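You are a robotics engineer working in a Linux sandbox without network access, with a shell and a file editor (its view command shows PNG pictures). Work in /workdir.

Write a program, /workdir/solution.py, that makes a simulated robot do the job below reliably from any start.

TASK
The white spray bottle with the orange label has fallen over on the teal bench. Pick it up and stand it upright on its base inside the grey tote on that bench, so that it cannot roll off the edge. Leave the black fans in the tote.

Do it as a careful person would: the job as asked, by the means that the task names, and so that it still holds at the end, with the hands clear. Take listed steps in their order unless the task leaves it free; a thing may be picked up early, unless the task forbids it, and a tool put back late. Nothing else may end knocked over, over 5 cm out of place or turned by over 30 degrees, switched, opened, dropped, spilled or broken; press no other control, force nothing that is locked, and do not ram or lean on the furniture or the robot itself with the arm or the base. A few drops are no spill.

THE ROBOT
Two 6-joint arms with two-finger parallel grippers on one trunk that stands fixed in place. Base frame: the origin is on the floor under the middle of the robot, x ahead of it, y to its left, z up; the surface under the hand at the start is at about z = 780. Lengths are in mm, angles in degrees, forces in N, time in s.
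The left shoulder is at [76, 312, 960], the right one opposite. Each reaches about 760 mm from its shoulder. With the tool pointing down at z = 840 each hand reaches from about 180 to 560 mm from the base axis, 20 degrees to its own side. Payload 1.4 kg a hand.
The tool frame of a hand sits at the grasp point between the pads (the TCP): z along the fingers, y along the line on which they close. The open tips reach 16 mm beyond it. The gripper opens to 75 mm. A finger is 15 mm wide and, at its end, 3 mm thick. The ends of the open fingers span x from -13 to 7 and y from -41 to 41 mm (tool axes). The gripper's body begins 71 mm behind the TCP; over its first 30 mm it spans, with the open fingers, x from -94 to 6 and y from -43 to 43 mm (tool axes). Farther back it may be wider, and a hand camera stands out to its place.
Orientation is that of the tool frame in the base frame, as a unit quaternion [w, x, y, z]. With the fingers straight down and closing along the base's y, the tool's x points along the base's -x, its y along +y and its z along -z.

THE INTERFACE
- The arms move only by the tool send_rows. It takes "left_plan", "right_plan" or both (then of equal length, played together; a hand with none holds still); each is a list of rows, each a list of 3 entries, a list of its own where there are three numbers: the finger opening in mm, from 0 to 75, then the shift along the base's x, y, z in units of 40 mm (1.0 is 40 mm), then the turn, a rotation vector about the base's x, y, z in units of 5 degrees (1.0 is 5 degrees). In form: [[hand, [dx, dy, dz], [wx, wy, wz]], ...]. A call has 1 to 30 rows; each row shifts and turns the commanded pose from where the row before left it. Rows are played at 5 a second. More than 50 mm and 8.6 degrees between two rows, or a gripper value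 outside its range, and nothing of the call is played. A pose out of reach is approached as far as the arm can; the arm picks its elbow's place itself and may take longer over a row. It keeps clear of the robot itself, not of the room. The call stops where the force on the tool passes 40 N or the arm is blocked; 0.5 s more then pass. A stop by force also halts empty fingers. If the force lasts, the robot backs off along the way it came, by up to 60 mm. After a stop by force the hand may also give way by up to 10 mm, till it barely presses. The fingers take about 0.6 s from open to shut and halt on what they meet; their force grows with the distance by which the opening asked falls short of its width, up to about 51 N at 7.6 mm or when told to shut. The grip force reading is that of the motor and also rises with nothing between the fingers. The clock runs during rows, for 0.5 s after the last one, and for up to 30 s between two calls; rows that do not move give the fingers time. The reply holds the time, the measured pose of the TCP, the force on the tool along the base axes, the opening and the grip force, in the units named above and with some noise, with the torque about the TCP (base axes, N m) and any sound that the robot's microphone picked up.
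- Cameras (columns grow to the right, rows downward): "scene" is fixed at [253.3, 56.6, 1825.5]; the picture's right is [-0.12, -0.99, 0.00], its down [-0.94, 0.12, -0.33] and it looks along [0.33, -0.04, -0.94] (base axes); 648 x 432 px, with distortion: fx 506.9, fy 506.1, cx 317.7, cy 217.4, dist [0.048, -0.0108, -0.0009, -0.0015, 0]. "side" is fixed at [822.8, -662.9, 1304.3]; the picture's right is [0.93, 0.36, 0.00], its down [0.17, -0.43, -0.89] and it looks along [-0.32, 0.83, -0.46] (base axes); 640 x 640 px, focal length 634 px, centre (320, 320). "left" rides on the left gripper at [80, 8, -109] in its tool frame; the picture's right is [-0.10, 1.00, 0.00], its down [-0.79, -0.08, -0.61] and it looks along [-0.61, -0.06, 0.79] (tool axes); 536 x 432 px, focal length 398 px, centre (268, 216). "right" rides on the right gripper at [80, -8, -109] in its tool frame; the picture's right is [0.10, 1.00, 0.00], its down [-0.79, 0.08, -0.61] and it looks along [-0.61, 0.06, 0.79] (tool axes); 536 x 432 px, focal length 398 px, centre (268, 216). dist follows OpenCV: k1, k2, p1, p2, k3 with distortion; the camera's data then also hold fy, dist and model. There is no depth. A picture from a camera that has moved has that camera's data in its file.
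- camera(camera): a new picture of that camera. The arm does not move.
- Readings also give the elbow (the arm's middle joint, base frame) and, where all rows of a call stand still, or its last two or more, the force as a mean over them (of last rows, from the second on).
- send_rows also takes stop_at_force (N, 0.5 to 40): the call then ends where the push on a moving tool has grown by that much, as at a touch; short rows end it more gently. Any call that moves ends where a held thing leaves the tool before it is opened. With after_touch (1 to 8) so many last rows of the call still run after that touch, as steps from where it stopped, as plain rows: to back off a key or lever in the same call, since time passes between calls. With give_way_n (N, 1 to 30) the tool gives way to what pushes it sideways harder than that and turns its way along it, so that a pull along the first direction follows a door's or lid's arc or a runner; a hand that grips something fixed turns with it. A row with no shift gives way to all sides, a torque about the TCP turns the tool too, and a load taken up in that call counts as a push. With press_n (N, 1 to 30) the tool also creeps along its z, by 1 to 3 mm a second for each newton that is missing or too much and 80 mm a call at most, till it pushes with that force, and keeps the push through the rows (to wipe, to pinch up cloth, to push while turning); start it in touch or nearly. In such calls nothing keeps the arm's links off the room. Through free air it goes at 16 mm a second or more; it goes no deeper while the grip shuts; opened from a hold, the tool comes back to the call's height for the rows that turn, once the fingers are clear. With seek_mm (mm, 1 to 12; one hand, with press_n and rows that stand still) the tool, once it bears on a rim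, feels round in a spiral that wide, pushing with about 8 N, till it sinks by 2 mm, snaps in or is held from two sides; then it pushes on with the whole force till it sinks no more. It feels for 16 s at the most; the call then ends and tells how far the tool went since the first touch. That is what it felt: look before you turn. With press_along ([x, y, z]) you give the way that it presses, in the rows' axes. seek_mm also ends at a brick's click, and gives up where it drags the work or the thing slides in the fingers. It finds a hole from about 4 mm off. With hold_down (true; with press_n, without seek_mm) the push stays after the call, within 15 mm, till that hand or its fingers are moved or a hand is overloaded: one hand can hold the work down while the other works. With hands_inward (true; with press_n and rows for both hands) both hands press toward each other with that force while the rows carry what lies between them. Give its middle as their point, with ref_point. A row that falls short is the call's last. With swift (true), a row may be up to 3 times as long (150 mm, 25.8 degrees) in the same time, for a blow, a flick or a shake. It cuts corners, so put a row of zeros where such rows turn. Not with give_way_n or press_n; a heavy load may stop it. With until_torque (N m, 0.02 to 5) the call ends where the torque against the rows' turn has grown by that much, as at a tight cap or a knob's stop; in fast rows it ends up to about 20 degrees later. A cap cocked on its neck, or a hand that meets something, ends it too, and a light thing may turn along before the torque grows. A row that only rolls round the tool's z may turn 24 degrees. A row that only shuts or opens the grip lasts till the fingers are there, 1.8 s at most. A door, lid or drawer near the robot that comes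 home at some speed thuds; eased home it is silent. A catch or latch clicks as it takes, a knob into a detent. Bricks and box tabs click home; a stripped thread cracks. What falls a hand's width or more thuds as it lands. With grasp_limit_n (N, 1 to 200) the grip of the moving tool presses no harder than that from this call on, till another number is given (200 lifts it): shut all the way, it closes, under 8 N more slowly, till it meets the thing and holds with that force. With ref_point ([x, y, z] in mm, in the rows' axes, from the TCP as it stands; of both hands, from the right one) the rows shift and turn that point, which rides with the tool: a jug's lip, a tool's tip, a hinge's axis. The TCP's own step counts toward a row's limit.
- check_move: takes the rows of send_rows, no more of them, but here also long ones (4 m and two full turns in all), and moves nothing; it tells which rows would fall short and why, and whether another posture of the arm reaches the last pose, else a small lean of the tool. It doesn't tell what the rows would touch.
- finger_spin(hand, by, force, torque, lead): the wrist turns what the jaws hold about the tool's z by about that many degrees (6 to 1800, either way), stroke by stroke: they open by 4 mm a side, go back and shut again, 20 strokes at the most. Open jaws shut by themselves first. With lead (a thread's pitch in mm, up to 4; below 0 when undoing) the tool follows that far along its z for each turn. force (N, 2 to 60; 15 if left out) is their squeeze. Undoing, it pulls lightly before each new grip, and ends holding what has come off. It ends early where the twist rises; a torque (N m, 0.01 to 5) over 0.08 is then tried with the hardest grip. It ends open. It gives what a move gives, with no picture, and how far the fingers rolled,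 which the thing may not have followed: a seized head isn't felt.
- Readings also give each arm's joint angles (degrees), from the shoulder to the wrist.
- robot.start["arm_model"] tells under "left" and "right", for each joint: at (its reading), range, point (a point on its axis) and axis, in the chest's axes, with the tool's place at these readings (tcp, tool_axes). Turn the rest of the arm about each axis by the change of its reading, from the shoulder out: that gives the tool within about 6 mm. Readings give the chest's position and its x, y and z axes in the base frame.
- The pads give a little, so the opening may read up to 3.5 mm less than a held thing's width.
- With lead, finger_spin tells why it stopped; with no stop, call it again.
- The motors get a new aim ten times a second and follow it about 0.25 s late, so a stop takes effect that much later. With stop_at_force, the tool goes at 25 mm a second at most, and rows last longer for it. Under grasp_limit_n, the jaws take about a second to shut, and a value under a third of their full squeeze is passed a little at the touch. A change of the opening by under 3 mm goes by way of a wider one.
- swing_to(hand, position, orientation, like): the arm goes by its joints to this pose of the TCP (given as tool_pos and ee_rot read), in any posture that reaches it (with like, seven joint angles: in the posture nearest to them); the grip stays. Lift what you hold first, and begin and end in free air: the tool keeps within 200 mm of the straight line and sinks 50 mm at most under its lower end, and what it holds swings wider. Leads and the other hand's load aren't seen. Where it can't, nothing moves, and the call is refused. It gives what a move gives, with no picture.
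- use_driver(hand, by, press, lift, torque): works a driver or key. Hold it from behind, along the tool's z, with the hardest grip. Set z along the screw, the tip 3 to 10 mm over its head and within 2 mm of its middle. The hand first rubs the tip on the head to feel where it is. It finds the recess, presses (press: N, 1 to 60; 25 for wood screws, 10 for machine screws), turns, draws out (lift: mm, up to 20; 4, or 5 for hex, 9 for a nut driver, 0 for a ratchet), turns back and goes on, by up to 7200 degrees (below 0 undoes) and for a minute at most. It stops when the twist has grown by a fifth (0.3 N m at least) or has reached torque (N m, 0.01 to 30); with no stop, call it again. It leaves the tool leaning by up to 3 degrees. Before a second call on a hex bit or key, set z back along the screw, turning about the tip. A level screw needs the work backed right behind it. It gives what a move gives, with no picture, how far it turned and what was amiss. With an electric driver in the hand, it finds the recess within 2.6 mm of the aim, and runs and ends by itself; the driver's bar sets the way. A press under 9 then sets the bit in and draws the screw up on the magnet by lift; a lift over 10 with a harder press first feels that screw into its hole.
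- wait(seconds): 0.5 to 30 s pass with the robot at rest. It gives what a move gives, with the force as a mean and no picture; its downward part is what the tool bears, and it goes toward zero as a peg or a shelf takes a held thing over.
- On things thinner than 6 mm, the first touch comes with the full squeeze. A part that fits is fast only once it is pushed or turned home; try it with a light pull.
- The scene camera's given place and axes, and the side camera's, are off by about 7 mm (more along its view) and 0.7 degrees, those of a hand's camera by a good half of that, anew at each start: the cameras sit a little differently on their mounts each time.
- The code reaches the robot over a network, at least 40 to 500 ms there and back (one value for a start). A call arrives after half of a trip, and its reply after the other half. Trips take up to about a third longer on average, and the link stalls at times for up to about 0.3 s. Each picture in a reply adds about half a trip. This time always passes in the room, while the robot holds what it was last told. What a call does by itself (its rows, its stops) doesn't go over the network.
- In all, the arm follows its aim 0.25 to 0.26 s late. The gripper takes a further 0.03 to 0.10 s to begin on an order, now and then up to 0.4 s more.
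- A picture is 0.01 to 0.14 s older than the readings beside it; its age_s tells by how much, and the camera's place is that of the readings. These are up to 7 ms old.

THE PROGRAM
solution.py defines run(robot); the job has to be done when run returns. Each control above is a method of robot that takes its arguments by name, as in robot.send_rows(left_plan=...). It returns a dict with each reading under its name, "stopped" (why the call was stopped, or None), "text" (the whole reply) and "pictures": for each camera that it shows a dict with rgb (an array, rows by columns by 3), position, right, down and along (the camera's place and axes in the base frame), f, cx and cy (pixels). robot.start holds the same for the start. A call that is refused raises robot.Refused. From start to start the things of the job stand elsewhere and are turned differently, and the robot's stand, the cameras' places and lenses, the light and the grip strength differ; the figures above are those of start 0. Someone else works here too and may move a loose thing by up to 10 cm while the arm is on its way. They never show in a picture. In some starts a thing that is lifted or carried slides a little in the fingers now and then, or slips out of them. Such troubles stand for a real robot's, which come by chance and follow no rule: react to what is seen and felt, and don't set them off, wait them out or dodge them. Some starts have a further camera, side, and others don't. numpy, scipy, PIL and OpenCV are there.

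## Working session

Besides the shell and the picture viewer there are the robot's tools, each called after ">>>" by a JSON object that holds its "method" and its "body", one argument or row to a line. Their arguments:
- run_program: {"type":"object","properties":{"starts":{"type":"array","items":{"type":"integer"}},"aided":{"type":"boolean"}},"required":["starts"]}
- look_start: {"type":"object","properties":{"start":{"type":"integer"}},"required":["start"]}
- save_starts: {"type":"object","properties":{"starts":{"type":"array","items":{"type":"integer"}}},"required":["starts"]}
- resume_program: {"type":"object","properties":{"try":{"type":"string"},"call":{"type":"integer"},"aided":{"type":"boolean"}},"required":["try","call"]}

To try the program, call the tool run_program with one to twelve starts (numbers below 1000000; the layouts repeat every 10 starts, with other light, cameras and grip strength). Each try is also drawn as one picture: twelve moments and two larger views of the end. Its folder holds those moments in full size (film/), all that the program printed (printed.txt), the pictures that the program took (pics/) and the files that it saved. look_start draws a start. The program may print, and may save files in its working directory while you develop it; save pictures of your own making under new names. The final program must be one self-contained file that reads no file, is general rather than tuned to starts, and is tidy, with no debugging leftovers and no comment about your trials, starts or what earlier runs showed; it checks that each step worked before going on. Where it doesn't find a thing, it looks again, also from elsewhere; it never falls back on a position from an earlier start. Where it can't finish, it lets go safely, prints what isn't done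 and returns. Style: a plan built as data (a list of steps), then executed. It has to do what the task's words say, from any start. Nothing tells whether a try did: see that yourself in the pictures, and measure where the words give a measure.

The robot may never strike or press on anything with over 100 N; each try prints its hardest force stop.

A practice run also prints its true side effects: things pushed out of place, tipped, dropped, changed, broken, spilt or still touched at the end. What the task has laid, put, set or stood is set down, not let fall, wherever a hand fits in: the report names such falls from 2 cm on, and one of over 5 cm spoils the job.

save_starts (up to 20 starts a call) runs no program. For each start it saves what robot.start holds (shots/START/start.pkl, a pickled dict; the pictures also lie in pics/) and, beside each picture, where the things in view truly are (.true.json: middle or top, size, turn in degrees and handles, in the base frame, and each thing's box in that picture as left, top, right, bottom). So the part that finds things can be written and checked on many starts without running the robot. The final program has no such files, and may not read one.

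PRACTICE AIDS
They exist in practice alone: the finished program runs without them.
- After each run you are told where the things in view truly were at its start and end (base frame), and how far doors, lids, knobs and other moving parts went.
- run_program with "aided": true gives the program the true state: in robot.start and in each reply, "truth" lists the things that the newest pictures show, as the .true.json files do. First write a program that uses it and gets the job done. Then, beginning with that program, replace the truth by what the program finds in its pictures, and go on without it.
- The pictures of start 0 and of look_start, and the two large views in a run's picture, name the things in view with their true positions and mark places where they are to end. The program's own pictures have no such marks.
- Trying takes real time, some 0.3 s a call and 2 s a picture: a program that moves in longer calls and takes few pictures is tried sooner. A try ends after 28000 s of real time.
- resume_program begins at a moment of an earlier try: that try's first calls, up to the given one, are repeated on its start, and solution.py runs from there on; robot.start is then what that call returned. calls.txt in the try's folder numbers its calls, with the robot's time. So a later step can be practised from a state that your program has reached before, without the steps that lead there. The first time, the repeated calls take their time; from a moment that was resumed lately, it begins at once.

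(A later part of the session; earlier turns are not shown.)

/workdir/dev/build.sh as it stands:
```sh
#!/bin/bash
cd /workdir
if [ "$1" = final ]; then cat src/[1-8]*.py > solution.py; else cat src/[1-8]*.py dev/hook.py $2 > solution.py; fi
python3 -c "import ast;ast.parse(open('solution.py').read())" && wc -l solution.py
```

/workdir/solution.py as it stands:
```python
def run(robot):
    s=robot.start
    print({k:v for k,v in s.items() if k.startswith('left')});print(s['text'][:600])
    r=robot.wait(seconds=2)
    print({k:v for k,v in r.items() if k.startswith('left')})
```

```bash
cd /workdir; cat src/50_planning.py src/60_arm.py
```

```text
# ------------------------------------------------------------------ planning

STANDOFF = 110.0  # how far from the grasp the hand's straight approach begins
JUST_OFF = 25.0  # how high the bottle is lifted at first
ANGLES = np.arange(40, 321, 2.5)
MOST_SAG = 10.3  # joints that yield by much more than this in all end a move as blocked
TUCKED = (-10.0, 80.0, 70.0, 90.0, 0.0)  # all joints but the first, with the hand high and near


@dataclass(eq=False)
class Pinch:
    """A place for the pads. They close along the y of `seat`, a pose in the
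    bottle's frame, and the hand can be set at any angle about that line:
    90 or 270 is square to the bottle, 180 from over its head."""
    seat: np.ndarray
    width: float
    opening: float
    pad: tuple  # where the seat lies in the tool frame
    force: float  # the squeeze under which the bottle still swivels between the pads
    cost: float

    def grasp(self, angle, back=0.0):
        """The tool's pose in the bottle's frame, at the grasp or some way back from it."""
        way = turn(Y, np.clip(angle, 90, 270))
        return self.seat @ way @ shift(z=-back) @ inv(way) @ turn(Y, angle) @ inv(shift(*self.pad))

    def lookout(self, angle):
        """The tool's pose for the first look, from which its camera sees the seat."""
        short = np.clip(angle, 90, 270) - angle
        return self.grasp(angle + 0.45 * short) @ shift(z=-STANDOFF - 1.5 * np.abs(short))

    @cached_property
    def leeway(self):
        """For each of ANGLES, the room that the bottle leaves to the hand."""
        def gap(solids, spacing, backs, slips=(0,)):
            points = cloud(solids, spacing)
            return np.min([BOTTLE.distance(shift(z=slip), apply(self.grasp(ANGLES, back), points)).min(-1)
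                           for back in backs for slip in slips], 0)

        body = gap(PALM[:1] + camera_solids(1) + camera_solids(-1), 12, (0, 40))
        fingers = gap(finger_solids(self.opening), 9, (0, 20, 45))
        pads = gap(finger_solids(self.width + 5), 6, (0,), (0, 4) if self.seat[2, 3] > 240 else (0,))
        return np.where((pads > 0) & (fingers > 0), np.minimum(body, fingers + 8), -np.inf)


def all_pinches():
    """The pads go on the head's flat sides, else round the neck or on the taper under it."""
    head = [Pinch(shift(-2, 0, z) @ turn(Z, azimuth), 24, OPEN, (-5, 0, 4), 20, cost)
            for z, cost in ((253, 0.0), (249, 0.15)) for azimuth in (0, 180)]
    neck = [Pinch(shift(z=z) @ turn(Z, azimuth), width, opening, (0, 0, depth), 28, cost)
            for z, width, opening, depth, cost in (
                (192, 28, 54, 2, 0.6), (182, 33, 56, 7, 1.2), (172, 45, 60, 8, 1.6),
                (165, 52, 64, 8, 1.8), (158, 59, 70, 8, 2.0))
            for azimuth in range(0, 360, 15)]
    return head + neck


@dataclass
class Way:
    """A way to move the bottle: its poses, and the hand's angle on it at each."""
    cost: float = np.inf
    chain: Chain = None
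    pinch: Pinch = None
    bottles: np.ndarray = None
    angles: np.ndarray = None


def risk(gap):
    """The cost of passing something this closely; the models are a little oversize."""
    return np.where(gap > -4, np.exp(-np.maximum(gap, -4) / 10), np.inf)


def reach_leeway(slack):
    return np.where(slack > 0, slack + 4, -np.inf)


def arm_leeway(chain, tools, gap, room):
    """For tool poses, the lesser of the arm's slack and its distance from the room."""
    q, slack = chain.solve(tools)
    leeway, reached = reach_leeway(slack), slack > 0
    leeway[reached] = np.minimum(leeway[reached], room.headroom(chain.points(q[reached], gap)).min(-1))
    return leeway


def borne(height):
    """The weight that the arm is to bear when the bottle's base is this far off the bench."""
    return WEIGHT * np.interp(height, [0, JUST_OFF], [0.6, 1])


def load_leeway(chain, bottles, grasp):
    """For poses of the hanging bottle, the lesser of the arm's slack and the strain it has to spare."""
    q, slack = chain.solve(bottles @ grasp)
    leeway, reached = reach_leeway(slack - 8), slack > 8
    sag = borne(bottles[reached, 2, 3] - BENCH) * norm(chain.sag(q[reached], apply(inv(grasp), BALANCE)))
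    leeway[reached] = np.minimum(leeway[reached], 20 * (MOST_SAG - sag))
    return leeway


def approach_leeway(chain, pinch, angles, bottle, room):
    """The same for the straight way of the open hand to or from a grasp."""
    grasps = [pinch.grasp(angles, back) for back in np.linspace(0, STANDOFF, 5)[:-1]] + [pinch.lookout(angles)]
    return arm_leeway(chain, bottle @ np.array(grasps), pinch.opening, room).min(0)


def stays_clear(bottles, room):
    """Whether the bottle's way keeps off the room, apart from where it began."""
    gaps = room.gap_to(bottles)
    return gaps.min() > min(gaps[0], 10) - 3


def tote_spots(room):
    """Upright poses on the tote's floor, and the cost of each."""
    x, y, yaw = box(*(np.arange(-r, r + 1, 8) for r in TOTE_INNER - 38), range(0, 360, 15)).T
    spots = room.tote @ shift(x, y, TOTE_FLOOR) @ turn(Z, yaw)
    gaps = room.distance(apply(spots, ring(12, 52.5, 29, SQUARENESS, 16))).min(-1)
    return spots[gaps > 8], (3 * risk(gaps) + (x ** 2 + y ** 2) / 250 ** 2)[gaps > 8]


def bench_spots(room, view):
    """Upright poses in front of the robot where a picture shows the bench to be bare."""
    x, y, yaw = box((400, 480), (-140, 0, 140), (-25, 0, 25)).T
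    spots = shift(x, y, BENCH) @ turn(Z, yaw)
    round_it = np.vstack([ring(0, radius, radius) for radius in (25, 50, 75)])
    bare = sample(view.teal, view.project(apply(spots, round_it))).mean(-1) > 0.9
    return spots[bare & (room.gap_to(spots) > 30)]


def at_level(bottle, z):
    return shift(z=z - bottle[2, 3]) @ bottle


def hovering(chain, spots, level, lean):
    """The bottle over some spots, its head leaning toward the shoulder to spare the arm's reach."""
    heading = bearing(spots[:, :3, 3] - chain.foot)
    leaning = turn(Z, heading) @ turn(Y, -lean) @ turn(Z, bearing(spots[:, :3, 0]) - heading)
    return shift(spots[:, 0, 3], spots[:, 1, 3], level) @ leaning


def carry_stations(chain, bottle, over, spot):
    """Sets of poses for the bottle: at the start, just off the bench, lifted, over the spot and
    on it. It may be twisted first, as a hand that points sideways strains the wrist less."""
    def aside(pose):
        return bearing(pose[:3, 0]) - bearing(pose[:3, 3] - chain.foot)

    for twist in (0, wrap(aside(spot) - aside(bottle))):
        twisted = bottle @ turn(Z, twist)
        levels = max(bottle[2, 3], BENCH + JUST_OFF), over[2, 3]
        yield np.array([bottle, *(at_level(twisted, level) for level in levels), over, spot])


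def plan_carry(chain, pinch, angle, grasp, bottle, spots, costs, room):
    """The best way to one of some spots with a given grasp, the tool's pose in the bottle's frame."""
    best = Way()
    spin = np.abs(wrap(bearing(spots[:, :3, 0]) - bearing(bottle[:3, 0])))
    costs = costs + spin / 600 + norm(spots[:, :3, 3] - bottle[:3, 3]) / 3000
    reach = load_leeway(chain, spots, grasp)
    spots, costs, reach = spots[reach > 0], costs[reach > 0], reach[reach > 0]
    crossing = (room.in_tote(spots[:, :3, 3]) > 0) != (room.in_tote(bottle[:3, 3]) > 0)
    for level, lean, extra in ((TOTE_FLOOR + 45, 0, np.where(crossing, np.inf, 0)), (RIM + 40, 0, 0.02),
                               (RIM + 43, 6, 0.06), (RIM + 45, 10, 0.15), (RIM + 40, 14, 0.45)):
        overs, fixed = hovering(chain, spots, level, lean), costs + extra
        hopes = fixed + risk(np.minimum(reach, load_leeway(chain, overs, grasp)))
        for i in np.argsort(hopes)[:60:5]:
            if hopes[i] >= best.cost:
                break
            leaving = approach_leeway(chain, pinch, angle, spots[i], room)
            for stations in carry_stations(chain, bottle, overs[i], spots[i]):
                bottles = np.concatenate([between(*leg, 5) for leg in itertools.pairwise(stations)])
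                cost = fixed[i] + risk(min(arm_leeway(chain, bottles @ grasp, pinch.width, room).min(),
                                           load_leeway(chain, bottles, grasp).min(), leaving))
                if cost < best.cost and stays_clear(np.concatenate([bottle[None], bottles]), room):
                    best = Way(cost, chain, pinch, stations, np.full(len(stations), angle))
    return best


def plan_transfer(chains, pinches, bottle, spots, costs, room):
    """The best way to take the standing bottle to one of some spots."""
    options = [(pinch.cost + risk(leeway) + abs(angle - 110) / 400, pinch, angle)
               for pinch in pinches if pinch.width < 30
               for angle, leeway in zip(ANGLES[::4], pinch.leeway[::4])]
    best, least = Way(), costs.min(initial=np.inf)
    for (cost, pinch, angle), chain in itertools.product(sorted(options, key=lambda o: o[0]), chains):
        if cost + least >= best.cost:
            break
        cost += risk(approach_leeway(chain, pinch, angle, bottle, room))
        if cost + least < best.cost:
            way = plan_carry(chain, pinch, angle, pinch.grasp(angle), bottle, spots, costs + cost, room)
            best = way if way.cost < best.cost else best
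    return best


def raising(bottle, room, drag, spin, count=16):
    """The bottle's poses as it is tipped up about the edge of its base, drawn a
    little toward its head at first and swung round the vertical."""
    rim = apply(bottle, ring(0, 50, 27, SQUARENESS))
    edge = rim[rim[:, 2] < rim[:, 2].min() + 2].mean(0)
    ahead = bottle[:2, 2] / max(norm(bottle[:2, 2]), 1e-6)
    parts = np.linspace(0, 1, count)
    bottles = np.array([shift(*ahead * drag * min(1, 2.5 * part))
                        @ turned(turned(bottle, righting(bottle) * part, edge), UP * spin * part, edge)
                        for part in parts])
    rise = room.floor_under(bottles[-1, :3, 3]) - BOTTLE.lowest(bottles)
    return shift(z=rise - rise[0] * (1 - parts)) @ bottles


def cheapest_columns(costs):
    """The cheapest way down a table's rows that drifts slowly across its columns."""
    jumps = np.abs(np.subtract.outer(*[np.arange(costs.shape[1])] * 2))
    toll = np.where(jumps <= 7, 0.0005 * jumps ** 2, np.inf)
    total, origins = costs[0], []
    for row in costs[1:]:
        origins.append((total + toll).argmin(1))
        total = (total + toll).min(1) + row
    columns = [total.argmin()]
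    for origin in reversed(origins):
        columns.insert(0, origin[columns[0]])
    return total.min(), np.array(columns)


def plan_swivel(chain, pinch, bottles, room, limit):
    """The hand's best angle on the bottle at each of its poses, if that can cost under a limit."""
    def table(leeway):
        costs = (risk(leeway) + risk(pinch.leeway)) / 8
        costs[0] += risk(pinch.leeway)
        return costs

    tools = bottles[:, None] @ pinch.grasp(ANGLES)
    leeway = reach_leeway(chain.solve(tools)[1])
    if cheapest_columns(table(leeway))[0] >= limit:
        return np.inf, None
    usable = np.isfinite(table(leeway))
    leeway[usable] = arm_leeway(chain, tools[usable], pinch.width, room)
    costs = table(leeway)
    for end in (0, -1):
        costs[end, usable[end]] += risk(approach_leeway(chain, pinch, ANGLES[usable[end]], bottles[end], room))
    cost, columns = cheapest_columns(costs)
    return cost, ANGLES[columns]


def plan_raise(chains, pinches, bottle, room):
    """The best way to stand a lying or leaning bottle up about where it is."""
    level = [pinch for pinch in pinches if abs((bottle @ pinch.seat)[2, 1]) < 0.27]
    options = []
    for drag, spin in itertools.product((0, 35, 70, 105), range(-120, 121, 30)):
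        bottles = raising(bottle, room, drag, spin)
        if stays_clear(bottles, room):
            cost = drag / 400 + abs(spin) / 100 + 2 * risk(room.gap_to(bottles[-1]) / 1.5)
            options += [(cost + pinch.cost + abs((bottle @ pinch.seat)[2, 1]), pinch, bottles) for pinch in level]
    best = Way()
    for (cost, pinch, bottles), chain in itertools.product(sorted(options, key=lambda o: o[0]), chains):
        if cost >= best.cost:
            break
        rest, angles = plan_swivel(chain, pinch, bottles, room, best.cost - cost)
        if cost + rest < best.cost:
            best = Way(cost + rest, chain, pinch, bottles, angles)
    return best


def plan_travel(chain, start, goal, gap, distance):
    """The roomiest of a few ways between two postures, as joint angles."""
    def vias(q):
        higher, slack = chain.solve(shift(z=120) @ chain.tool(q))
        tucked = np.array([q[0], *TUCKED])
        return [[], [tucked]] + ([[higher], [higher, tucked]] if slack > 5 else [])

    def cost(way):
        legs = [np.linspace(a, b, int(np.abs(b - a).max() / 3) + 2) for a, b in itertools.pairwise(way)]
        gaps = distance(chain.points(np.concatenate(legs), gap)).min(-1)
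        return np.sum(np.exp(-gaps / 20) + 0.004 + 100 * (gaps < min(gaps[0], gaps[-1], 20) - 3))

    return min((np.array([start, *first, *last[::-1], goal])
                for first, last in itertools.product(vias(start), vias(goal))), key=cost)


# --------------------------------------------------------------- arm control

BRISK, GENTLE, SLOW = (32.0, 6.0), (17.0, 3.0), (9.0, 2.0)  # top speeds, mm and degrees a row
LEAST_BEND = 17.0  # with its elbow any straighter the arm does not follow
MOST_ROWS = 30
EASING = (0.0, 0.0, 0.35, 0.7, 1.0)
FULL_GRIP = 200.0


class Setback(Exception):
    """A step did not work, so the job has to be looked at afresh."""


class Stopped(Setback):
    """The robot ended a call early, in some row."""

    def __init__(self, why):
        super().__init__(f"the move was {why}")
        row = re.search(r"row (\d+)", why)
        self.row = int(row[1]) if row else MOST_ROWS


def strides(poses):
    """The shifts and rotation vectors from each pose to the next."""
    return np.diff(poses[:, :3, 3], axis=0), rotvec(poses[1:] @ inv(poses[:-1]))


class Arm:
    """Moves one arm, making up for its joints' friction and for how they yield to a load."""

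    def __init__(self, robot, hand):
        self.robot, self.hand, self.chain = robot, hand, Chain(hand, robot.start)
        self.readings = robot.start
        self.opening = OPEN
        self.load_place = np.zeros(3)
        self.skew = np.zeros(6)  # how far the joints are seen to be from their readings
        self.yielded = np.zeros(6)  # how far the load holds them off their aims
        self.play = np.zeros(6)  # how far friction holds them back
        self.aim = self.q  # the joint angles last commanded, where they are known
        self.in_step = True  # not so after a stop, till the arm is known to be free
        self.trail = [(self.q, 0.0)]  # postures and loads since the fingers last moved

    @property
    def read_pose(self):
        w, *xyz = self.readings[f"{self.hand}_ee_rot"]
        pose = shift(*self.readings[f"{self.hand}_tool_pos"])
        pose[:3, :3] = Rotation.from_quat([*xyz, w]).as_matrix()
        return pose

    @property
    def q(self):
        return self.chain.solve(self.read_pose)[0] + self.skew

    @property
    def tool(self):
        return self.chain.tool(self.q)

    def align(self, error):
        """Takes the wrist to be turned by this rotation vector from what was believed."""
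        rates = rotvec(self.chain.tool(self.q + np.eye(6)[3:]) @ inv(self.tool))
        self.skew[3:] += np.linalg.solve(rates @ rates.T + 0.01 * np.eye(3), rates @ error)
        self.skew = np.clip(self.skew, -9, 9)

    @property
    def gap(self):
        return self.readings[f"{self.hand}_finger_gap"]

    @property
    def holds(self):
        return self.opening == 0 and self.gap > 8

    def send(self, shifts, turns, **options):
        rows = [[self.opening, (a / 40).tolist(), (b / 5).tolist()] for a, b in zip(shifts, turns)]
        try:
            self.readings = self.robot.send_rows(**{f"{self.hand}_plan": rows}, **options)
        except self.robot.Refused as refusal:
            raise Setback(f"the move was refused: {refusal}") from refusal
        if self.readings["stopped"]:
            self.aim, self.in_step = None, False
            raise Stopped(str(self.readings["stopped"]))

    def fingers(self, opening, force=FULL_GRIP):
        self.opening, self.yielded = float(opening), np.zeros(6)
        self.trail = [(self.q, 0.0)]
        self.send(*np.zeros((2, 4, 3)), grasp_limit_n=force)
        if opening and abs(self.gap - opening) > 6:
            raise Setback("the fingers did not open")

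    def glide(self, path, yields, weights):
        """One call, with a posture, its yield and its load for the start and for each row."""
        path = path + np.linspace(self.q - path[0], 0, len(path))
        plays = [self.play]
        for step in np.diff(path, axis=0):
            plays.append(np.clip(plays[-1] + np.clip(5 * step, -FRICTION, FRICTION), -FRICTION, FRICTION))
        aims, play = path + plays - yields - self.skew, plays[-1]
        if self.aim is not None:  # a small error of the model is made up for, a larger one is a touch
            error, most = self.aim - aims[0], 0.8 + 0.2 * np.abs(yields[-1])
            aims = aims + np.linspace(error, np.clip(error, -most, most), len(aims))
        if weights[-1] > 0.85 * WEIGHT:  # leaves part of the load to the friction, which moves nothing
            play = np.where(np.abs(yields[-1]) > FRICTION, FRICTION * np.sign(yields[-1]), play)
            aims = np.vstack([aims, aims[-1] + np.outer(EASING, play - plays[-1])])
        aims[1:] = np.clip(aims[1:], self.chain.low + [0, 0, 12, 0, 0, 0], self.chain.high)
        try:
            self.send(*strides(self.chain.tool(aims)))
        except Stopped as stop:
            row = min(stop.row, len(path)) - 1
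            self.yielded = np.clip(self.q - path[row], *np.sort([np.zeros(6), yields[row]], 0)) * self.holds
            self.trail += list(zip(path, weights))[1:row + 1]
            raise
        self.aim, self.yielded = aims[-1] if self.in_step else None, yields[-1]
        self.play = np.clip(play + path[-1] - self.q, -FRICTION, FRICTION)
        self.trail += list(zip(path, weights))[1:]

    def follow(self, path, pace, weights=0.0):
        """Goes through some postures, easing in and out; weights: the load at each."""
        weights = np.broadcast_to(weights, len(path))
        yields = np.vstack([self.yielded, weights[:, None] * self.chain.sag(path, self.load_place)])
        path, weights = np.vstack([self.q, path]), np.array([self.trail[-1][1], *weights])
        fine = np.linspace(0, len(path) - 1, 40 * len(path))
        shifts, turns = strides(self.chain.tool(resampled(path - yields, fine)))
        effort = np.cumsum([0, *np.maximum(norm(shifts) / pace[0], norm(turns) / pace[1]) + 1e-6])
        calls = int(1.6 * effort[-1] / (MOST_ROWS - len(EASING) - 2)) + 1
        ease = (1 - np.cos(np.linspace(0, np.pi, int(1.6 * effort[-1] / calls) + 4))) / 2
        for call in range(calls):
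            rows = np.interp((call + ease) * effort[-1] / calls, effort, fine)
            self.glide(*(resampled(table, rows) for table in (path, yields, weights)))
            if self.opening == 0 and not self.holds:
                raise Setback("there is nothing between the fingers")

    def through(self, tools, pace, weights=0.0):
        """Goes through some tool poses, or as near as the arm gets."""
        path, slack = self.chain.solve(tools, LEAST_BEND)
        if slack.min() < -15:
            raise Setback("the way is out of the arm's reach")
        self.follow(path, pace, weights)

    def settle(self, goal, within, weight=0.0):
        """Works off what the tool lags behind a pose, till that is within some mm."""
        for _ in range(2):
            nearest = self.chain.tool(self.chain.solve(goal, LEAST_BEND)[0])
            (miss,), (twist,) = strides(np.array([self.tool, nearest]))
            if max(norm(miss), 2 * norm(twist)) > within:
                self.through(goal[None], SLOW, weight)
```

```bash
cd /workdir; cat src/70_job.py; cat dev/hook.py
```

```text
# ------------------------------------------------------------------- the job

ROUNDS = 9
UPRIGHT = 7.0  # the bottle counts as standing up to this tilt
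RELAY_COST = 0.6  # for standing the bottle on the bench on its way, to take it anew
PARKED = (-35.0, *TUCKED)
LOOKOUTS = [  # the posture of both arms, and whether their cameras look as well
    (PARKED, False), ((-75.0, *TUCKED), False),
    ((10.0, -25.0, 85.0, 85.0, 90.0, 0.0), True), ((-25.0, -25.0, 85.0, 85.0, 90.0, 0.0), True)]


def settled(view, bottle, room):
    """A bottle at rest, moved along the line of sight onto what it rests on,
    and put exactly upright if it nearly is."""
    floor = room.floor_under(bottle[:3, 3])
    if abs(BOTTLE.lowest(bottle) - floor) < 40:
        bottle = fit_bottle([view], bottle, floor=floor, first=6)[0]
    if tilt(bottle) < UPRIGHT and abs(bottle[2, 3] - floor) < 40:
        bottle = at_level(turned(bottle, righting(bottle), apply(bottle, MIDDLE)), floor)
    return bottle


class Job:
    """What is known of the bottle and the tote, and the steps that act on it."""

    def __init__(self, robot):
        self.robot = robot
        self.arms = {hand: Arm(robot, hand) for hand in SIDES}
        self.fixed = [camera for camera in ("scene", "side") if camera in robot.start["pictures"]]
        self.offsets = {}  # how far each fixed camera is seen to be from its given place
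        self.pinches = all_pinches()
        self.room = self.bottle = None
        self.overview = None  # the camera in which the tote was found
        self.bare_spots = self.relays = None  # places on the bench; those in use, with their costs
        self.way = self.arm = self.angle = None  # the move in progress, its arm, its angle on the bottle

    # --- looking

    def view(self, camera):
        picture = self.robot.camera(camera=camera)["pictures"][camera]
        if camera in self.fixed:
            correction = shift(*self.offsets[camera])
            blockers = [solid for arm in self.arms.values() for solid in arm.chain.solids(arm.q, arm.gap)]
        else:
            arm = self.arms[camera]
            correction = arm.tool @ inv(arm.read_pose)
            blockers = [apply(arm.tool, solid) for solid in finger_solids(arm.gap)]
        return View(picture, correction, blockers)

    def look_for_both(self, cameras):
        """Finds the tote and the bottle anew; tells whether both were seen."""
        self.offsets = {camera: np.zeros(3) for camera in self.fixed}
        room = bottle = None
        for camera in cameras:
            view = self.view(camera)
            tote = None if room else find_tote(view, tote_guesses(view))
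            if tote is not None:
                self.overview, room = camera, Room(tote, [])
            view.block(room.walls() if room else [])
            if bottle is None:
                bottle, witness = find_bottle(view), view
            if tote is not None:
                room.fans, self.bare_spots = find_fans(view, room, bottle), bench_spots(room, view)
            if room and bottle is not None:
                self.room, self.bottle = room, settled(witness, bottle, room)
                return True
        self.room, self.bottle = room or self.room, bottle
        return False

    def survey(self):
        if self.room is None:
            self.look_for_both(self.fixed)
        for posture, with_hands in LOOKOUTS:
            for arm in self.arms.values():
                self.travel(arm, np.array(posture))
            if self.look_for_both([*self.fixed, *(self.arms if with_hands else ())]):
                return
        raise Setback("the bottle and the tote were not both found")

    @property
    def seat(self):
        return self.way.pinch.seat[:3, 3]

    def sight(self, span, loose):
        """The bottle's pose as the working hand's camera shows it."""
        bottle, share = refind_bottle(self.view(self.arm.hand), self.bottle, self.seat, span, loose)
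        if share < 0.35:
            raise Setback("the hand's camera does not show the bottle where it should be")
        return bottle

    def align_hand(self, seen, actual):
        """Learns the wrist's skew from how the bottle, truly turned like `actual`, appears to the
        hand's camera. Places the bottle by that, and tells how far its seat then is from `actual`."""
        tool = self.arm.tool
        self.arm.align(rotvec(actual @ inv(seen)))
        self.bottle = self.arm.tool @ inv(tool) @ seen
        return apply(self.bottle, self.seat) - apply(actual, self.seat)

    def move_camera(self, camera, step):
        """Takes a camera to be off by this much more, and with it what it has shown."""
        if camera in self.fixed:
            self.offsets[camera] = self.offsets[camera] + step
        if camera == self.overview:
            self.room = Room(shift(*step[:2]) @ self.room.tote, self.room.fans + step[:2])

    def track_tote(self, view):
        """Follows the tote and the fans to where a new picture shows them."""
        view.blockers += [apply(self.bottle, solid) for solid in BOTTLE.solids]
        tote = find_tote(view, [self.room.tote])
        tote = find_tote(view, tote_guesses(view)) if tote is None else tote
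        if tote is None:
            return
        known = np.column_stack([self.room.fans, np.zeros(len(self.room.fans))])
        self.room = Room(tote, apply(tote @ inv(self.room.tote), known)[:, :2])
        for fan in find_fans(view, self.room, None, least=0.35):
            if norm(self.room.fans - fan).min(initial=np.inf) > 20:
                self.room.fans = np.vstack([self.room.fans, fan])

    def observe(self):
        """Measures the held bottle's tilt, and the tote's place beside it, from outside."""
        views = [self.view(camera) for camera in self.fixed]
        for view in views:
            view.block(self.room.walls())
        bottle, drifts = fit_bottle(views, self.bottle, self.seat, loose=(1, 4), drift=10, first=16)
        sure = [agreement(view, shift(*-drift) @ bottle) > 0.5 for view, drift in zip(views, drifts)]
        step = self.align_hand(self.bottle, bottle) if any(sure) else np.zeros(3)
        for camera, view, drift in zip(self.fixed, views, drifts * np.array(sure)[:, None] + step):
            self.move_camera(camera, drift)
            if camera == self.overview:
                view.eye = view.eye + drift
                self.track_tote(view)

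    def check_unmoved(self):
        if self.overview not in self.fixed:
            return
        view, tote = self.view(self.overview), self.room.tote
        view.block(self.room.walls())
        if len(outline(view, self.bottle)[0]) > 60:
            bottle = fit_bottle([view], self.bottle, loose=(6, 3), first=8)[0]
            if agreement(view, bottle) < 0.4:
                raise Setback("the bottle is no longer where it was")
        self.track_tote(view)
        if norm((self.room.tote - tote)[:2, 3]) > 15:
            raise Setback("the tote is no longer where it was")

    # --- moving the empty hand

    def distance(self, points):
        """How far points are from everything; what is not yet found may stand anywhere."""
        if self.room is None or self.bottle is None:
            return points[..., 2] - BENCH - 270
        return np.minimum(self.room.headroom(points), BOTTLE.distance(self.bottle, points))

    def travel(self, arm, posture):
        if np.abs(arm.q - posture).max() > 4:
            arm.follow(plan_travel(arm.chain, arm.q, posture, arm.opening, self.distance)[1:], BRISK)
        if np.abs(arm.q - posture).max() > 8:
            raise Setback(f"the {arm.hand} arm did not get where it was sent")
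        arm.in_step = True

    def go_near(self):
        """Takes the open hand to where it first looks at the bottle."""
        self.arm.fingers(self.way.pinch.opening)
        self.travel(self.arm, self.arm.chain.solve(self.bottle @ self.way.pinch.lookout(self.angle))[0])

    def grasp_poses(self, *backs):
        return self.bottle @ np.array([self.way.pinch.grasp(self.angle, back) for back in backs])

    def locate(self, span, loose):
        """Places the untouched bottle, and the room with it, by the hand's camera."""
        step = self.align_hand(self.sight(span, loose), self.bottle)
        if norm(step) > span + 12:
            raise Setback("the bottle has moved")
        for camera in {self.overview, *self.fixed}:
            self.move_camera(camera, step)

    def close_in(self):
        """Brings the pads to their seat in stages, guided by the hand's camera."""
        self.locate(40, 5)
        self.arm.through(self.grasp_poses(80, 65, 50), GENTLE)
        self.locate(12, 3)
        self.arm.through(self.grasp_poses(40, 20, 0), GENTLE)
        for tolerance in (2.5, 4, 7):
            self.locate(8, 3)
            goal, = self.grasp_poses(0)
            if norm((goal - self.arm.tool)[:3, 3]) < tolerance:
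                return
            self.arm.settle(goal, 2)
        raise Setback("the pads do not get to their seat")

    def withdraw(self):
        """Takes the open hand back from the bottle, and upward where that has more room."""
        tool, pinch = self.arm.tool, self.way.pinch
        bottle = tool @ inv(pinch.grasp(self.angle))
        ways = [between(tool, shift(z=rise) @ bottle @ pinch.grasp(self.angle, STANDOFF), 8)
                for rise in (25, 0, 60, 120)]

        def cost(way):
            beside = BOTTLE.distance(bottle, self.arm.chain.points(self.arm.chain.solve(way)[0], self.arm.opening))
            leeway = arm_leeway(self.arm.chain, way, self.arm.opening, self.room)
            return np.minimum(risk(leeway), 5).sum() + np.minimum(risk(beside.min(-1) + 8), 5).sum()

        self.arm.through(ways[np.argmin([cost(way) + i / 4 for i, way in enumerate(ways)])], GENTLE)

    # --- moving the bottle

    def pinch(self, force):
        self.arm.fingers(0, force)
        if not self.way.pinch.width * 0.6 < self.arm.gap < self.way.pinch.width + 7:
            raise Setback(f"the fingers shut on {self.arm.gap:.0f} mm, not on their seat")
        self.bottle = self.sight(8, 3)

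    @property
    def grasp(self):
        return inv(self.bottle) @ self.arm.tool

    def move_bottle(self, goals, pace, weights, within=np.inf):
        """Moves the held bottle through some poses, and sees how it then sits in the fingers."""
        grasp = self.grasp
        self.arm.load_place = apply(inv(grasp), BALANCE)
        try:
            self.arm.through(goals @ grasp, pace, weights)
            self.arm.settle(goals[-1] @ grasp, within, np.ravel(weights)[-1])
        finally:
            self.bottle = self.arm.tool @ inv(grasp)
        self.bottle = self.sight(10, 3)

    def bring(self, goal, within):
        self.move_bottle(between(self.bottle, goal, 8), GENTLE, WEIGHT, within)

    def lift(self):
        """Takes the bottle's weight while twisting it on the spot, and lifts it to the carrying level."""
        start, _, lifted = self.way.bottles[:3]
        twisted = turned(self.bottle, rotvec(lifted @ inv(start)), self.bottle[:3, 3])
        goals = np.array([self.bottle, *between(self.bottle, shift(z=JUST_OFF) @ twisted, 8)])
        self.move_bottle(goals, GENTLE, borne(np.linspace(0, JUST_OFF, len(goals))), within=10)
        self.bring(at_level(twisted, lifted[2, 3]), within=10)
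        self.observe()

    def spots(self):
        """Where the bottle may be stood next, and the cost of each place."""
        return [np.concatenate(pair) for pair in zip(tote_spots(self.room), self.relays)]

    def choose_spot(self):
        """Plans the rest of the way anew from what is known by now."""
        way = plan_carry(self.arm.chain, self.way.pinch, self.angle, self.grasp,
                         self.bottle, *self.spots(), self.room)
        if way.chain is None:
            raise Setback("no free spot can be reached with this grasp")
        self.way = way
        if norm(apply(way.bottles[2], BOTTLE.corners) - apply(self.bottle, BOTTLE.corners)).max() > 20:
            self.bring(way.bottles[2], within=10)

    def carry_over(self):
        """Brings the bottle over its spot, following the tote if that is seen elsewhere."""
        for _ in range(5):
            tote = self.room.tote
            self.bring(self.way.bottles[-2], within=6)
            self.observe()
            self.way.bottles[-2:] = over, spot = self.room.tote @ inv(tote) @ self.way.bottles[-2:]
            if norm((self.room.tote - tote)[:2, 3]) > 25 or self.room.gap_to(spot) < 5:
                self.choose_spot()
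            elif norm((over - self.bottle)[:2, 3]) < 8:
                return
        raise Setback("the bottle does not come to hang over its spot")

    def lower(self):
        """Lowers the bottle till it is just over its spot, and then hands its weight to the floor."""
        spot = self.way.bottles[-1]
        self.bring(shift(z=32) @ spot, within=5)
        self.move_bottle(shift(z=[-2, -2]) @ spot, SLOW, [WEIGHT, 0])

    def tip_up(self):
        """Raises the bottle's head while its base stays down and it swivels between the pads."""
        pinch, planned = self.way.pinch, self.way.bottles
        bottles = shift(*apply(self.bottle, self.seat) - apply(planned[0], self.seat)) @ planned
        parts = np.linspace(0, 1, len(bottles))
        weights = WEIGHT * BALANCE[2] / self.seat[2] * np.clip(1.5 - 2 * parts, 0, 1)
        self.arm.load_place = np.array(pinch.pad)
        self.arm.through((bottles @ pinch.grasp(self.way.angles))[1:], GENTLE, weights[1:])
        self.angle = self.way.angles[-1]
        self.bottle = self.arm.tool @ inv(pinch.grasp(self.angle))
        self.bottle = self.sight(20, 8)

    def steady(self):
        """Makes sure that the held bottle is upright, moving its head over its base if not. The arm
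        bears no load by now and is too soft to hold one up, so the base rests on something."""
        for tolerance in (3, 3, 4, UPRIGHT):
            self.observe()
            base = self.bottle[:3, 3]
            if BOTTLE.lowest(self.bottle) > self.room.floor_under(base) + 35:
                raise Setback("the bottle has come to rest on something else")
            if tilt(self.bottle) < tolerance:
                return
            self.move_bottle(between(self.bottle, turned(self.bottle, righting(self.bottle), base), 4), SLOW, 0.0)
        raise Setback("the bottle does not come to stand on its base")

    def release(self):
        self.arm.fingers(self.way.pinch.opening)

    # --- ending a move that went wrong

    def put_back(self):
        """Takes a bottle that is still held, and does not stand, back the way it came."""
        path, weights = map(np.array, zip(*self.arm.trail[::-1]))
        base = self.bottle[:3, 3]
        stands = weights[0] == 0 and tilt(self.bottle) < UPRIGHT and base[2] < self.room.floor_under(base) + 35
        if self.arm.holds and not stands:
            self.arm.follow(path, GENTLE, weights)
            self.angle = self.way.angles[0]
        if self.arm.holds:
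            self.bottle = self.arm.tool @ inv(self.way.pinch.grasp(self.angle))

    def put_down(self):
        """Lowers a bottle that still hangs in the fingers onto whatever is under it."""
        if self.arm.holds and self.arm.trail[-1][1] > 0:
            bottle = self.arm.tool @ inv(self.way.pinch.grasp(self.angle))
            goal = shift(z=BENCH - BOTTLE.lowest(bottle)) @ self.arm.tool
            self.arm.through(np.array([goal, goal]), SLOW, [self.arm.trail[-1][1], 0])

    def back_off(self):
        self.way.pinch.cost += 0.25
        near = self.arm.opening == 0 or norm(apply(self.bottle, self.seat) - self.arm.tool[:3, 3]) < 90
        for action in [self.put_back, self.put_down, self.release, self.withdraw] * bool(near):
            try:
                action()
            except Setback as setback:
                print(f"While backing off: {setback}")

    # --- the plan

    def is_done(self):
        return (tilt(self.bottle) < UPRIGHT and self.room.in_tote(self.bottle[:3, 3]) > 15
                and self.room.gap_to(self.bottle) > -10)

    def choose_way(self):
        """A bottle that does not stand is stood up first. One that stands goes to the tote,
        or to a place on the bench from which that is much easier."""
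        chains = [arm.chain for arm in self.arms.values()]
        if tilt(self.bottle) > UPRIGHT:
            return plan_raise(chains, self.pinches, self.bottle, self.room)
        self.relays = self.bare_spots[:0], np.zeros(0)
        way = plan_transfer(chains, self.pinches, self.bottle, *self.spots(), self.room)
        if way.cost > 1.5 + RELAY_COST:
            onward = [plan_transfer(chains, self.pinches, spot, *self.spots(), self.room).cost
                      for spot in self.bare_spots]
            self.relays = self.bare_spots, RELAY_COST + np.array(onward)
            way = plan_transfer(chains, self.pinches, self.bottle, *self.spots(), self.room)
        return way

    def plan(self):
        """The next move, as a list of steps: what each does, its method and its arguments."""
        self.way = self.choose_way()
        if self.way.chain is None:
            raise Setback("no arm has a clear way to move the bottle")
        self.arm, self.angle = self.arms[self.way.chain.hand], self.way.angles[0]
        approach = [("go near the bottle", self.go_near),
                    ("check that nothing has moved", self.check_unmoved),
                    ("close in on the bottle", self.close_in)]
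        stand_up = [("pinch it lightly", self.pinch, self.way.pinch.force),
                    ("tip it up", self.tip_up)]
        carry = [("pinch it firmly", self.pinch, FULL_GRIP),
                 ("lift it", self.lift),
                 ("choose its spot", self.choose_spot),
                 ("carry it over the spot", self.carry_over),
                 ("lower it", self.lower)]
        leave = [("check that it stands", self.steady),
                 ("let go of it", self.release),
                 ("take the hand away", self.withdraw)]
        return approach + (stand_up if tilt(self.bottle) > UPRIGHT else carry) + leave


def run(robot):
    job = Job(robot)
    for rounds_left in reversed(range(ROUNDS)):
        job.arm = None
        try:
            job.survey()
            if job.is_done():
                print("Done: the bottle stands upright in the tote.")
                return
            for what, action, *arguments in job.plan() if rounds_left else []:
                print(f"Step: {what}")
                action(*arguments)
        except Setback as setback:
            print(f"Setback: {setback}")
            if job.arm:
                job.back_off()
    print("Not done: the bottle was not seen to stand upright in the tote.")

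# ======== DEV HOOK ========
import pickle,time as _time
np.set_printoptions(suppress=True,linewidth=220,precision=1)
import builtins
_LINES=[]
def print(*a):
    line=' '.join(map(str,a));_LINES.append(line)
    if line.startswith(('Setback','Done','Not','While')): builtins.print(line[:200])
LOG=[];MOVES=[];TRUTH_STEPS=True
def _truthT(T):
    b=[t for t in T if t['name']=='spray bottle'];t=[t for t in T if 'trigger' in t['name']]
    if not b: return None
    c=np.array(b[0]['centre'])
    if not t: return c
    t=t[0];y=-np.array(t['axis']);y/=norm(y)
    v=np.array(t['pivot'])-c;v-=y*(v@y);v/=norm(v)
    a=np.arctan2(32,113);z=v*np.cos(a)+np.cross(y,v)*np.sin(a)
    B=np.eye(4);B[:3,:3]=np.column_stack([np.cross(y,z),y,z]);B[:3,3]=c-135*z+3.5*B[:3,0];return B
def _d(B): return 'None' if B is None else f"{B[:3,3].round()} up {(B[:3,2]*57.3).round()} yaw {bearing(B[:3,0]):.0f}"
class _Spy:
    def __init__(s,r): s._r=r;s.start=r.start;s.Refused=r.Refused;s.truth=None
    def __getattr__(s,k): return getattr(s._r,k)
    def camera(s,camera):
        r=s._r.camera(camera=camera);s.truth=r.get('truth');return r
def _cmp(j,B):
    T=_truthT(j.robot.truth or [])
    if T is None or B is None: return ''
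    if T.ndim==1: return f" | mid err {(apply(B,[-3.5,0,135])-T).round()}"
    return f" | err head {(apply(B,[0,0,248])-apply(T,[0,0,248])).round()} base {(B-T)[:3,3].round()} rot {rotvec(B@inv(T))} true tilt {tilt(T):.1f}"
_view=Job.view
def view(j,camera):
    v=_view(j,camera)
    LOG.append(dict(camera=camera,picture=v.lens,eye=v.eye.copy(),axes=v.axes.copy(),blockers=list(v.blockers),guess=j.bottle,truth=j.robot.truth,step=j._step if hasattr(j,'_step') else '',
        seat=j.way.pinch.seat[:3,3] if j.way and j.way.pinch else None,tool=j.arm.tool if j.arm else None,gap=j.arm.gap if j.arm else None,room=None if j.room is None else (j.room.tote,j.room.fans)))
    return v
Job.view=view
_refind=refind_bottle
def refind_bottle(v,g,anchor,span,loose):
    B,a=_refind(v,g,anchor,span,loose);LOG[-1].update(fit=B,share=a,span=span,loose=loose)
    H=inv(B)@JOB.arm.tool
    print(f"     sight a={a:.2f} moved {(apply(B,anchor)-apply(g,anchor))} {rotvec(B@inv(g))} tcp_b {H[:3,3]} z_b {(H[:3,2]*57.3)}{_cmp(JOB,B)}");return B,a
Job_init=Job.__init__
def init(j,r):
    global JOB;JOB=j;Job_init(j,r)
Job.__init__=init
def _wrap(name):
    f=getattr(Job,name)
    def g(j,*a,**k):
        t=_time.time()
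        if name in STEPS: j._step=name
        out=f(j,*a,**k)
        if name=='look_for_both': print(f"   look {out} {j.overview} tote {None if j.room is None else (j.room.tote[:2,3].round(),round(float(bearing(j.room.tote[:3,0])),1),j.room.fans.round().tolist())} bottle {_d(j.bottle)}{_cmp(j,j.bottle)} {_time.time()-t:.0f}s")
        elif name=='observe':
            LOG[-1].update(fit=j.bottle)
            print(f"     observe {_d(j.bottle)} skew {j.arm.skew[3:]} offs {[o.round().tolist() for o in j.offsets.values()]} fans {len(j.room.fans)} tote {j.room.tote[:2,3].round()}{_cmp(j,j.bottle)}")
        elif name in('plan','choose_spot'):
            w=j.way;print(f"   way {w.cost:.2f} {w.chain.hand} seat {w.pinch.seat[:3,3]} az {bearing(w.pinch.seat[:3,0]):.0f} ang {w.angles[0]}->{w.angles[-1]} end {_d(w.bottles[-1])} top {w.bottles[:,2,3].max():.0f} lean {tilt(w.bottles[-2]):.0f} {_time.time()-t:.0f}s")
        elif name=='close_in': print(f"     skew {j.arm.skew[3:]} offs {[o.round().tolist() for o in j.offsets.values()]} miss {(j.arm.tool-j.grasp_poses(0)[0])[:3,3]}")
        return out
    setattr(Job,name,g)
STEPS=['survey','go_near','check_unmoved','close_in','pinch','lift','carry_over','lower','tip_up','steady','release','withdraw']
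for _n in ['look_for_both','observe','plan','choose_spot']+STEPS:
    if hasattr(Job,_n): _wrap(_n)
_follow=Arm.follow
def follow(a,path,pace,weights=0.0):
    try: _follow(a,path,pace,weights)
    finally:
        G=a.chain.tool(path[-1]);w=np.broadcast_to(weights,len(path))[-1]
        print(f"     move {a.hand[0]} t={a.readings['t']} n={len(path)} w={w:.1f} at {a.tool[:3,3].round()} err {(a.tool-G)[:3,3]} {rotvec(a.tool@inv(G))} dq {a.q-path[-1]} gap {a.gap}"+(f" model {a.yielded[1:5]} q {a.q.round()}" if w else ''))
Arm.follow=follow
_send0=Arm.send
def send(a,shifts,turns,**k):
    if not hasattr(a,'cmd'): a.cmd=a.read_pose
    for s,t in zip(shifts,turns): a.cmd=shift(*s)@turned(a.cmd,t,a.cmd[:3,3])
    try: _send0(a,shifts,turns,**k)
    finally:
        if a.readings['stopped']: a.cmd=a.read_pose
Arm.send=send
Arm.lag=lambda a:(a.q-a.skew-a.chain.solve(a.cmd)[0])[:5]
def _wlag(a):
    q=a.q-a.skew;T=a.chain.tool(q);N=a.chain.tool(q+0.01*np.eye(6))
    J=np.hstack([(N[:,:3,3]-T[:3,3])/np.radians(0.01)/1000,rotvec(N@inv(T))/0.01])
    return (GIVE*(J@np.r_[a.readings[a.hand+'_wrist_force'],a.readings[a.hand+'_ft_torque']]))[:5]
Arm.wlag=_wlag
_fingers=Arm.fingers
def fingers(a,*p,**k):
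    try: _fingers(a,*p,**k)
    finally: print(f"     fingers {p} gap {a.gap} force {a.readings[a.hand+'_grasp_force']} at {a.tool[:3,3].round()}")
Arm.fingers=fingers
_run=run
def run(robot):
    try: _run(_Spy(robot))
    finally:
        pickle.dump(LOG,open('log.pkl','wb'));open('dev.txt','w').write('\n'.join(_LINES)+'\n')
```

```bash
cd /workdir; dev/build.sh dev; ls runs | tail -5
```

```text
1604 solution.py
014_start1
014_start5
014_start7
015_start7
016_start7
```

>>> {"method": "run_program", "body": {
  "starts": [2,4,15],
  "aided": true
}}

```text
start 2: the program ran to its end; ended at 109 s after 43 calls; force stops 0; side effects: none; picture: runs/017_start2/film.png
truly, at the start (base frame, mm): spray bottle middle [512.0, 150.0, 915.0], turned 0.0 degrees; grey fan tote 3 top [745.0, 50.0, 784.0], turned 0.0 degrees; spare fan middle [802.0, 52.0, 793.0], turned 45.0 degrees; spray bottle trigger middle [476.0, 150.0, 1005.0], turned to -0.0 degrees (shut 0.0, open 20.0)
truly, at the end (base frame, mm): spray bottle middle [672.0, 114.0, 919.0], turned -60.0 degrees; grey fan tote 3 top [745.0, 50.0, 784.0], turned 0.0 degrees; spare fan middle [802.0, 52.0, 793.0], turned 45.0 degrees
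truly, parts that move: spray bottle trigger turns from 0 (shut) to 20 (open) degrees: -0 at the start, -0 to -0 on the way, -0 at the end
Done: the bottle stands upright in the tote.

start 4: the program ran to its end; ended at 156 s after 61 calls; force stops 0; side effects: none; picture: runs/017_start4/film.png
truly, at the start (base frame, mm): spray bottle middle [352.0, 197.0, 833.0], turned -77.0 degrees; grey fan tote 3 top [730.0, 264.0, 784.0], turned 0.0 degrees; spare fan middle [787.0, 266.0, 793.0], turned 45.0 degrees; spray bottle trigger middle [261.0, 200.0, 799.0], turned to -0.0 degrees (shut 0.0, open 20.0)
truly, at the end (base frame, mm): spray bottle middle [667.0, 298.0, 919.0], turned 45.0 degrees; grey fan tote 3 top [730.0, 264.0, 784.0], turned 0.0 degrees; spare fan middle [787.0, 266.0, 793.0], turned 45.0 degrees; spray bottle trigger middle [641.0, 272.0, 1009.0], turned to -0.0 degrees (shut 0.0, open 20.0)
truly, parts that move: spray bottle trigger turns from 0 (shut) to 20 (open) degrees: -0 at the start, -0 to -0 on the way, -0 at the end
Done: the bottle stands upright in the tote.

start 15: the program ran to its end; ended at 253 s after 105 calls; force stops 0; side effects: none; picture: runs/017_start15/film.png
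truly, at the start (base frame, mm): spray bottle middle [612.0, 150.0, 915.0], turned 0.0 degrees; grey fan tote 3 top [780.0, -114.0, 784.0], turned 0.0 degrees; spare fan middle [837.0, -112.0, 793.0], turned 45.0 degrees; spray bottle trigger middle [576.0, 150.0, 1005.0], turned to -0.0 degrees (shut 0.0, open 20.0)
truly, at the end (base frame, mm): spray bottle middle [715.0, -154.0, 919.0], turned 61.0 degrees; grey fan tote 3 top [780.0, -114.0, 784.0], turned 0.0 degrees; spare fan middle [837.0, -112.0, 793.0], turned 45.0 degrees
truly, parts that move: spray bottle trigger turns from 0 (shut) to 20 (open) degrees: -0 at the start, -0 to -0 on the way, -0 at the end
Done: the bottle stands upright in the tote.
```

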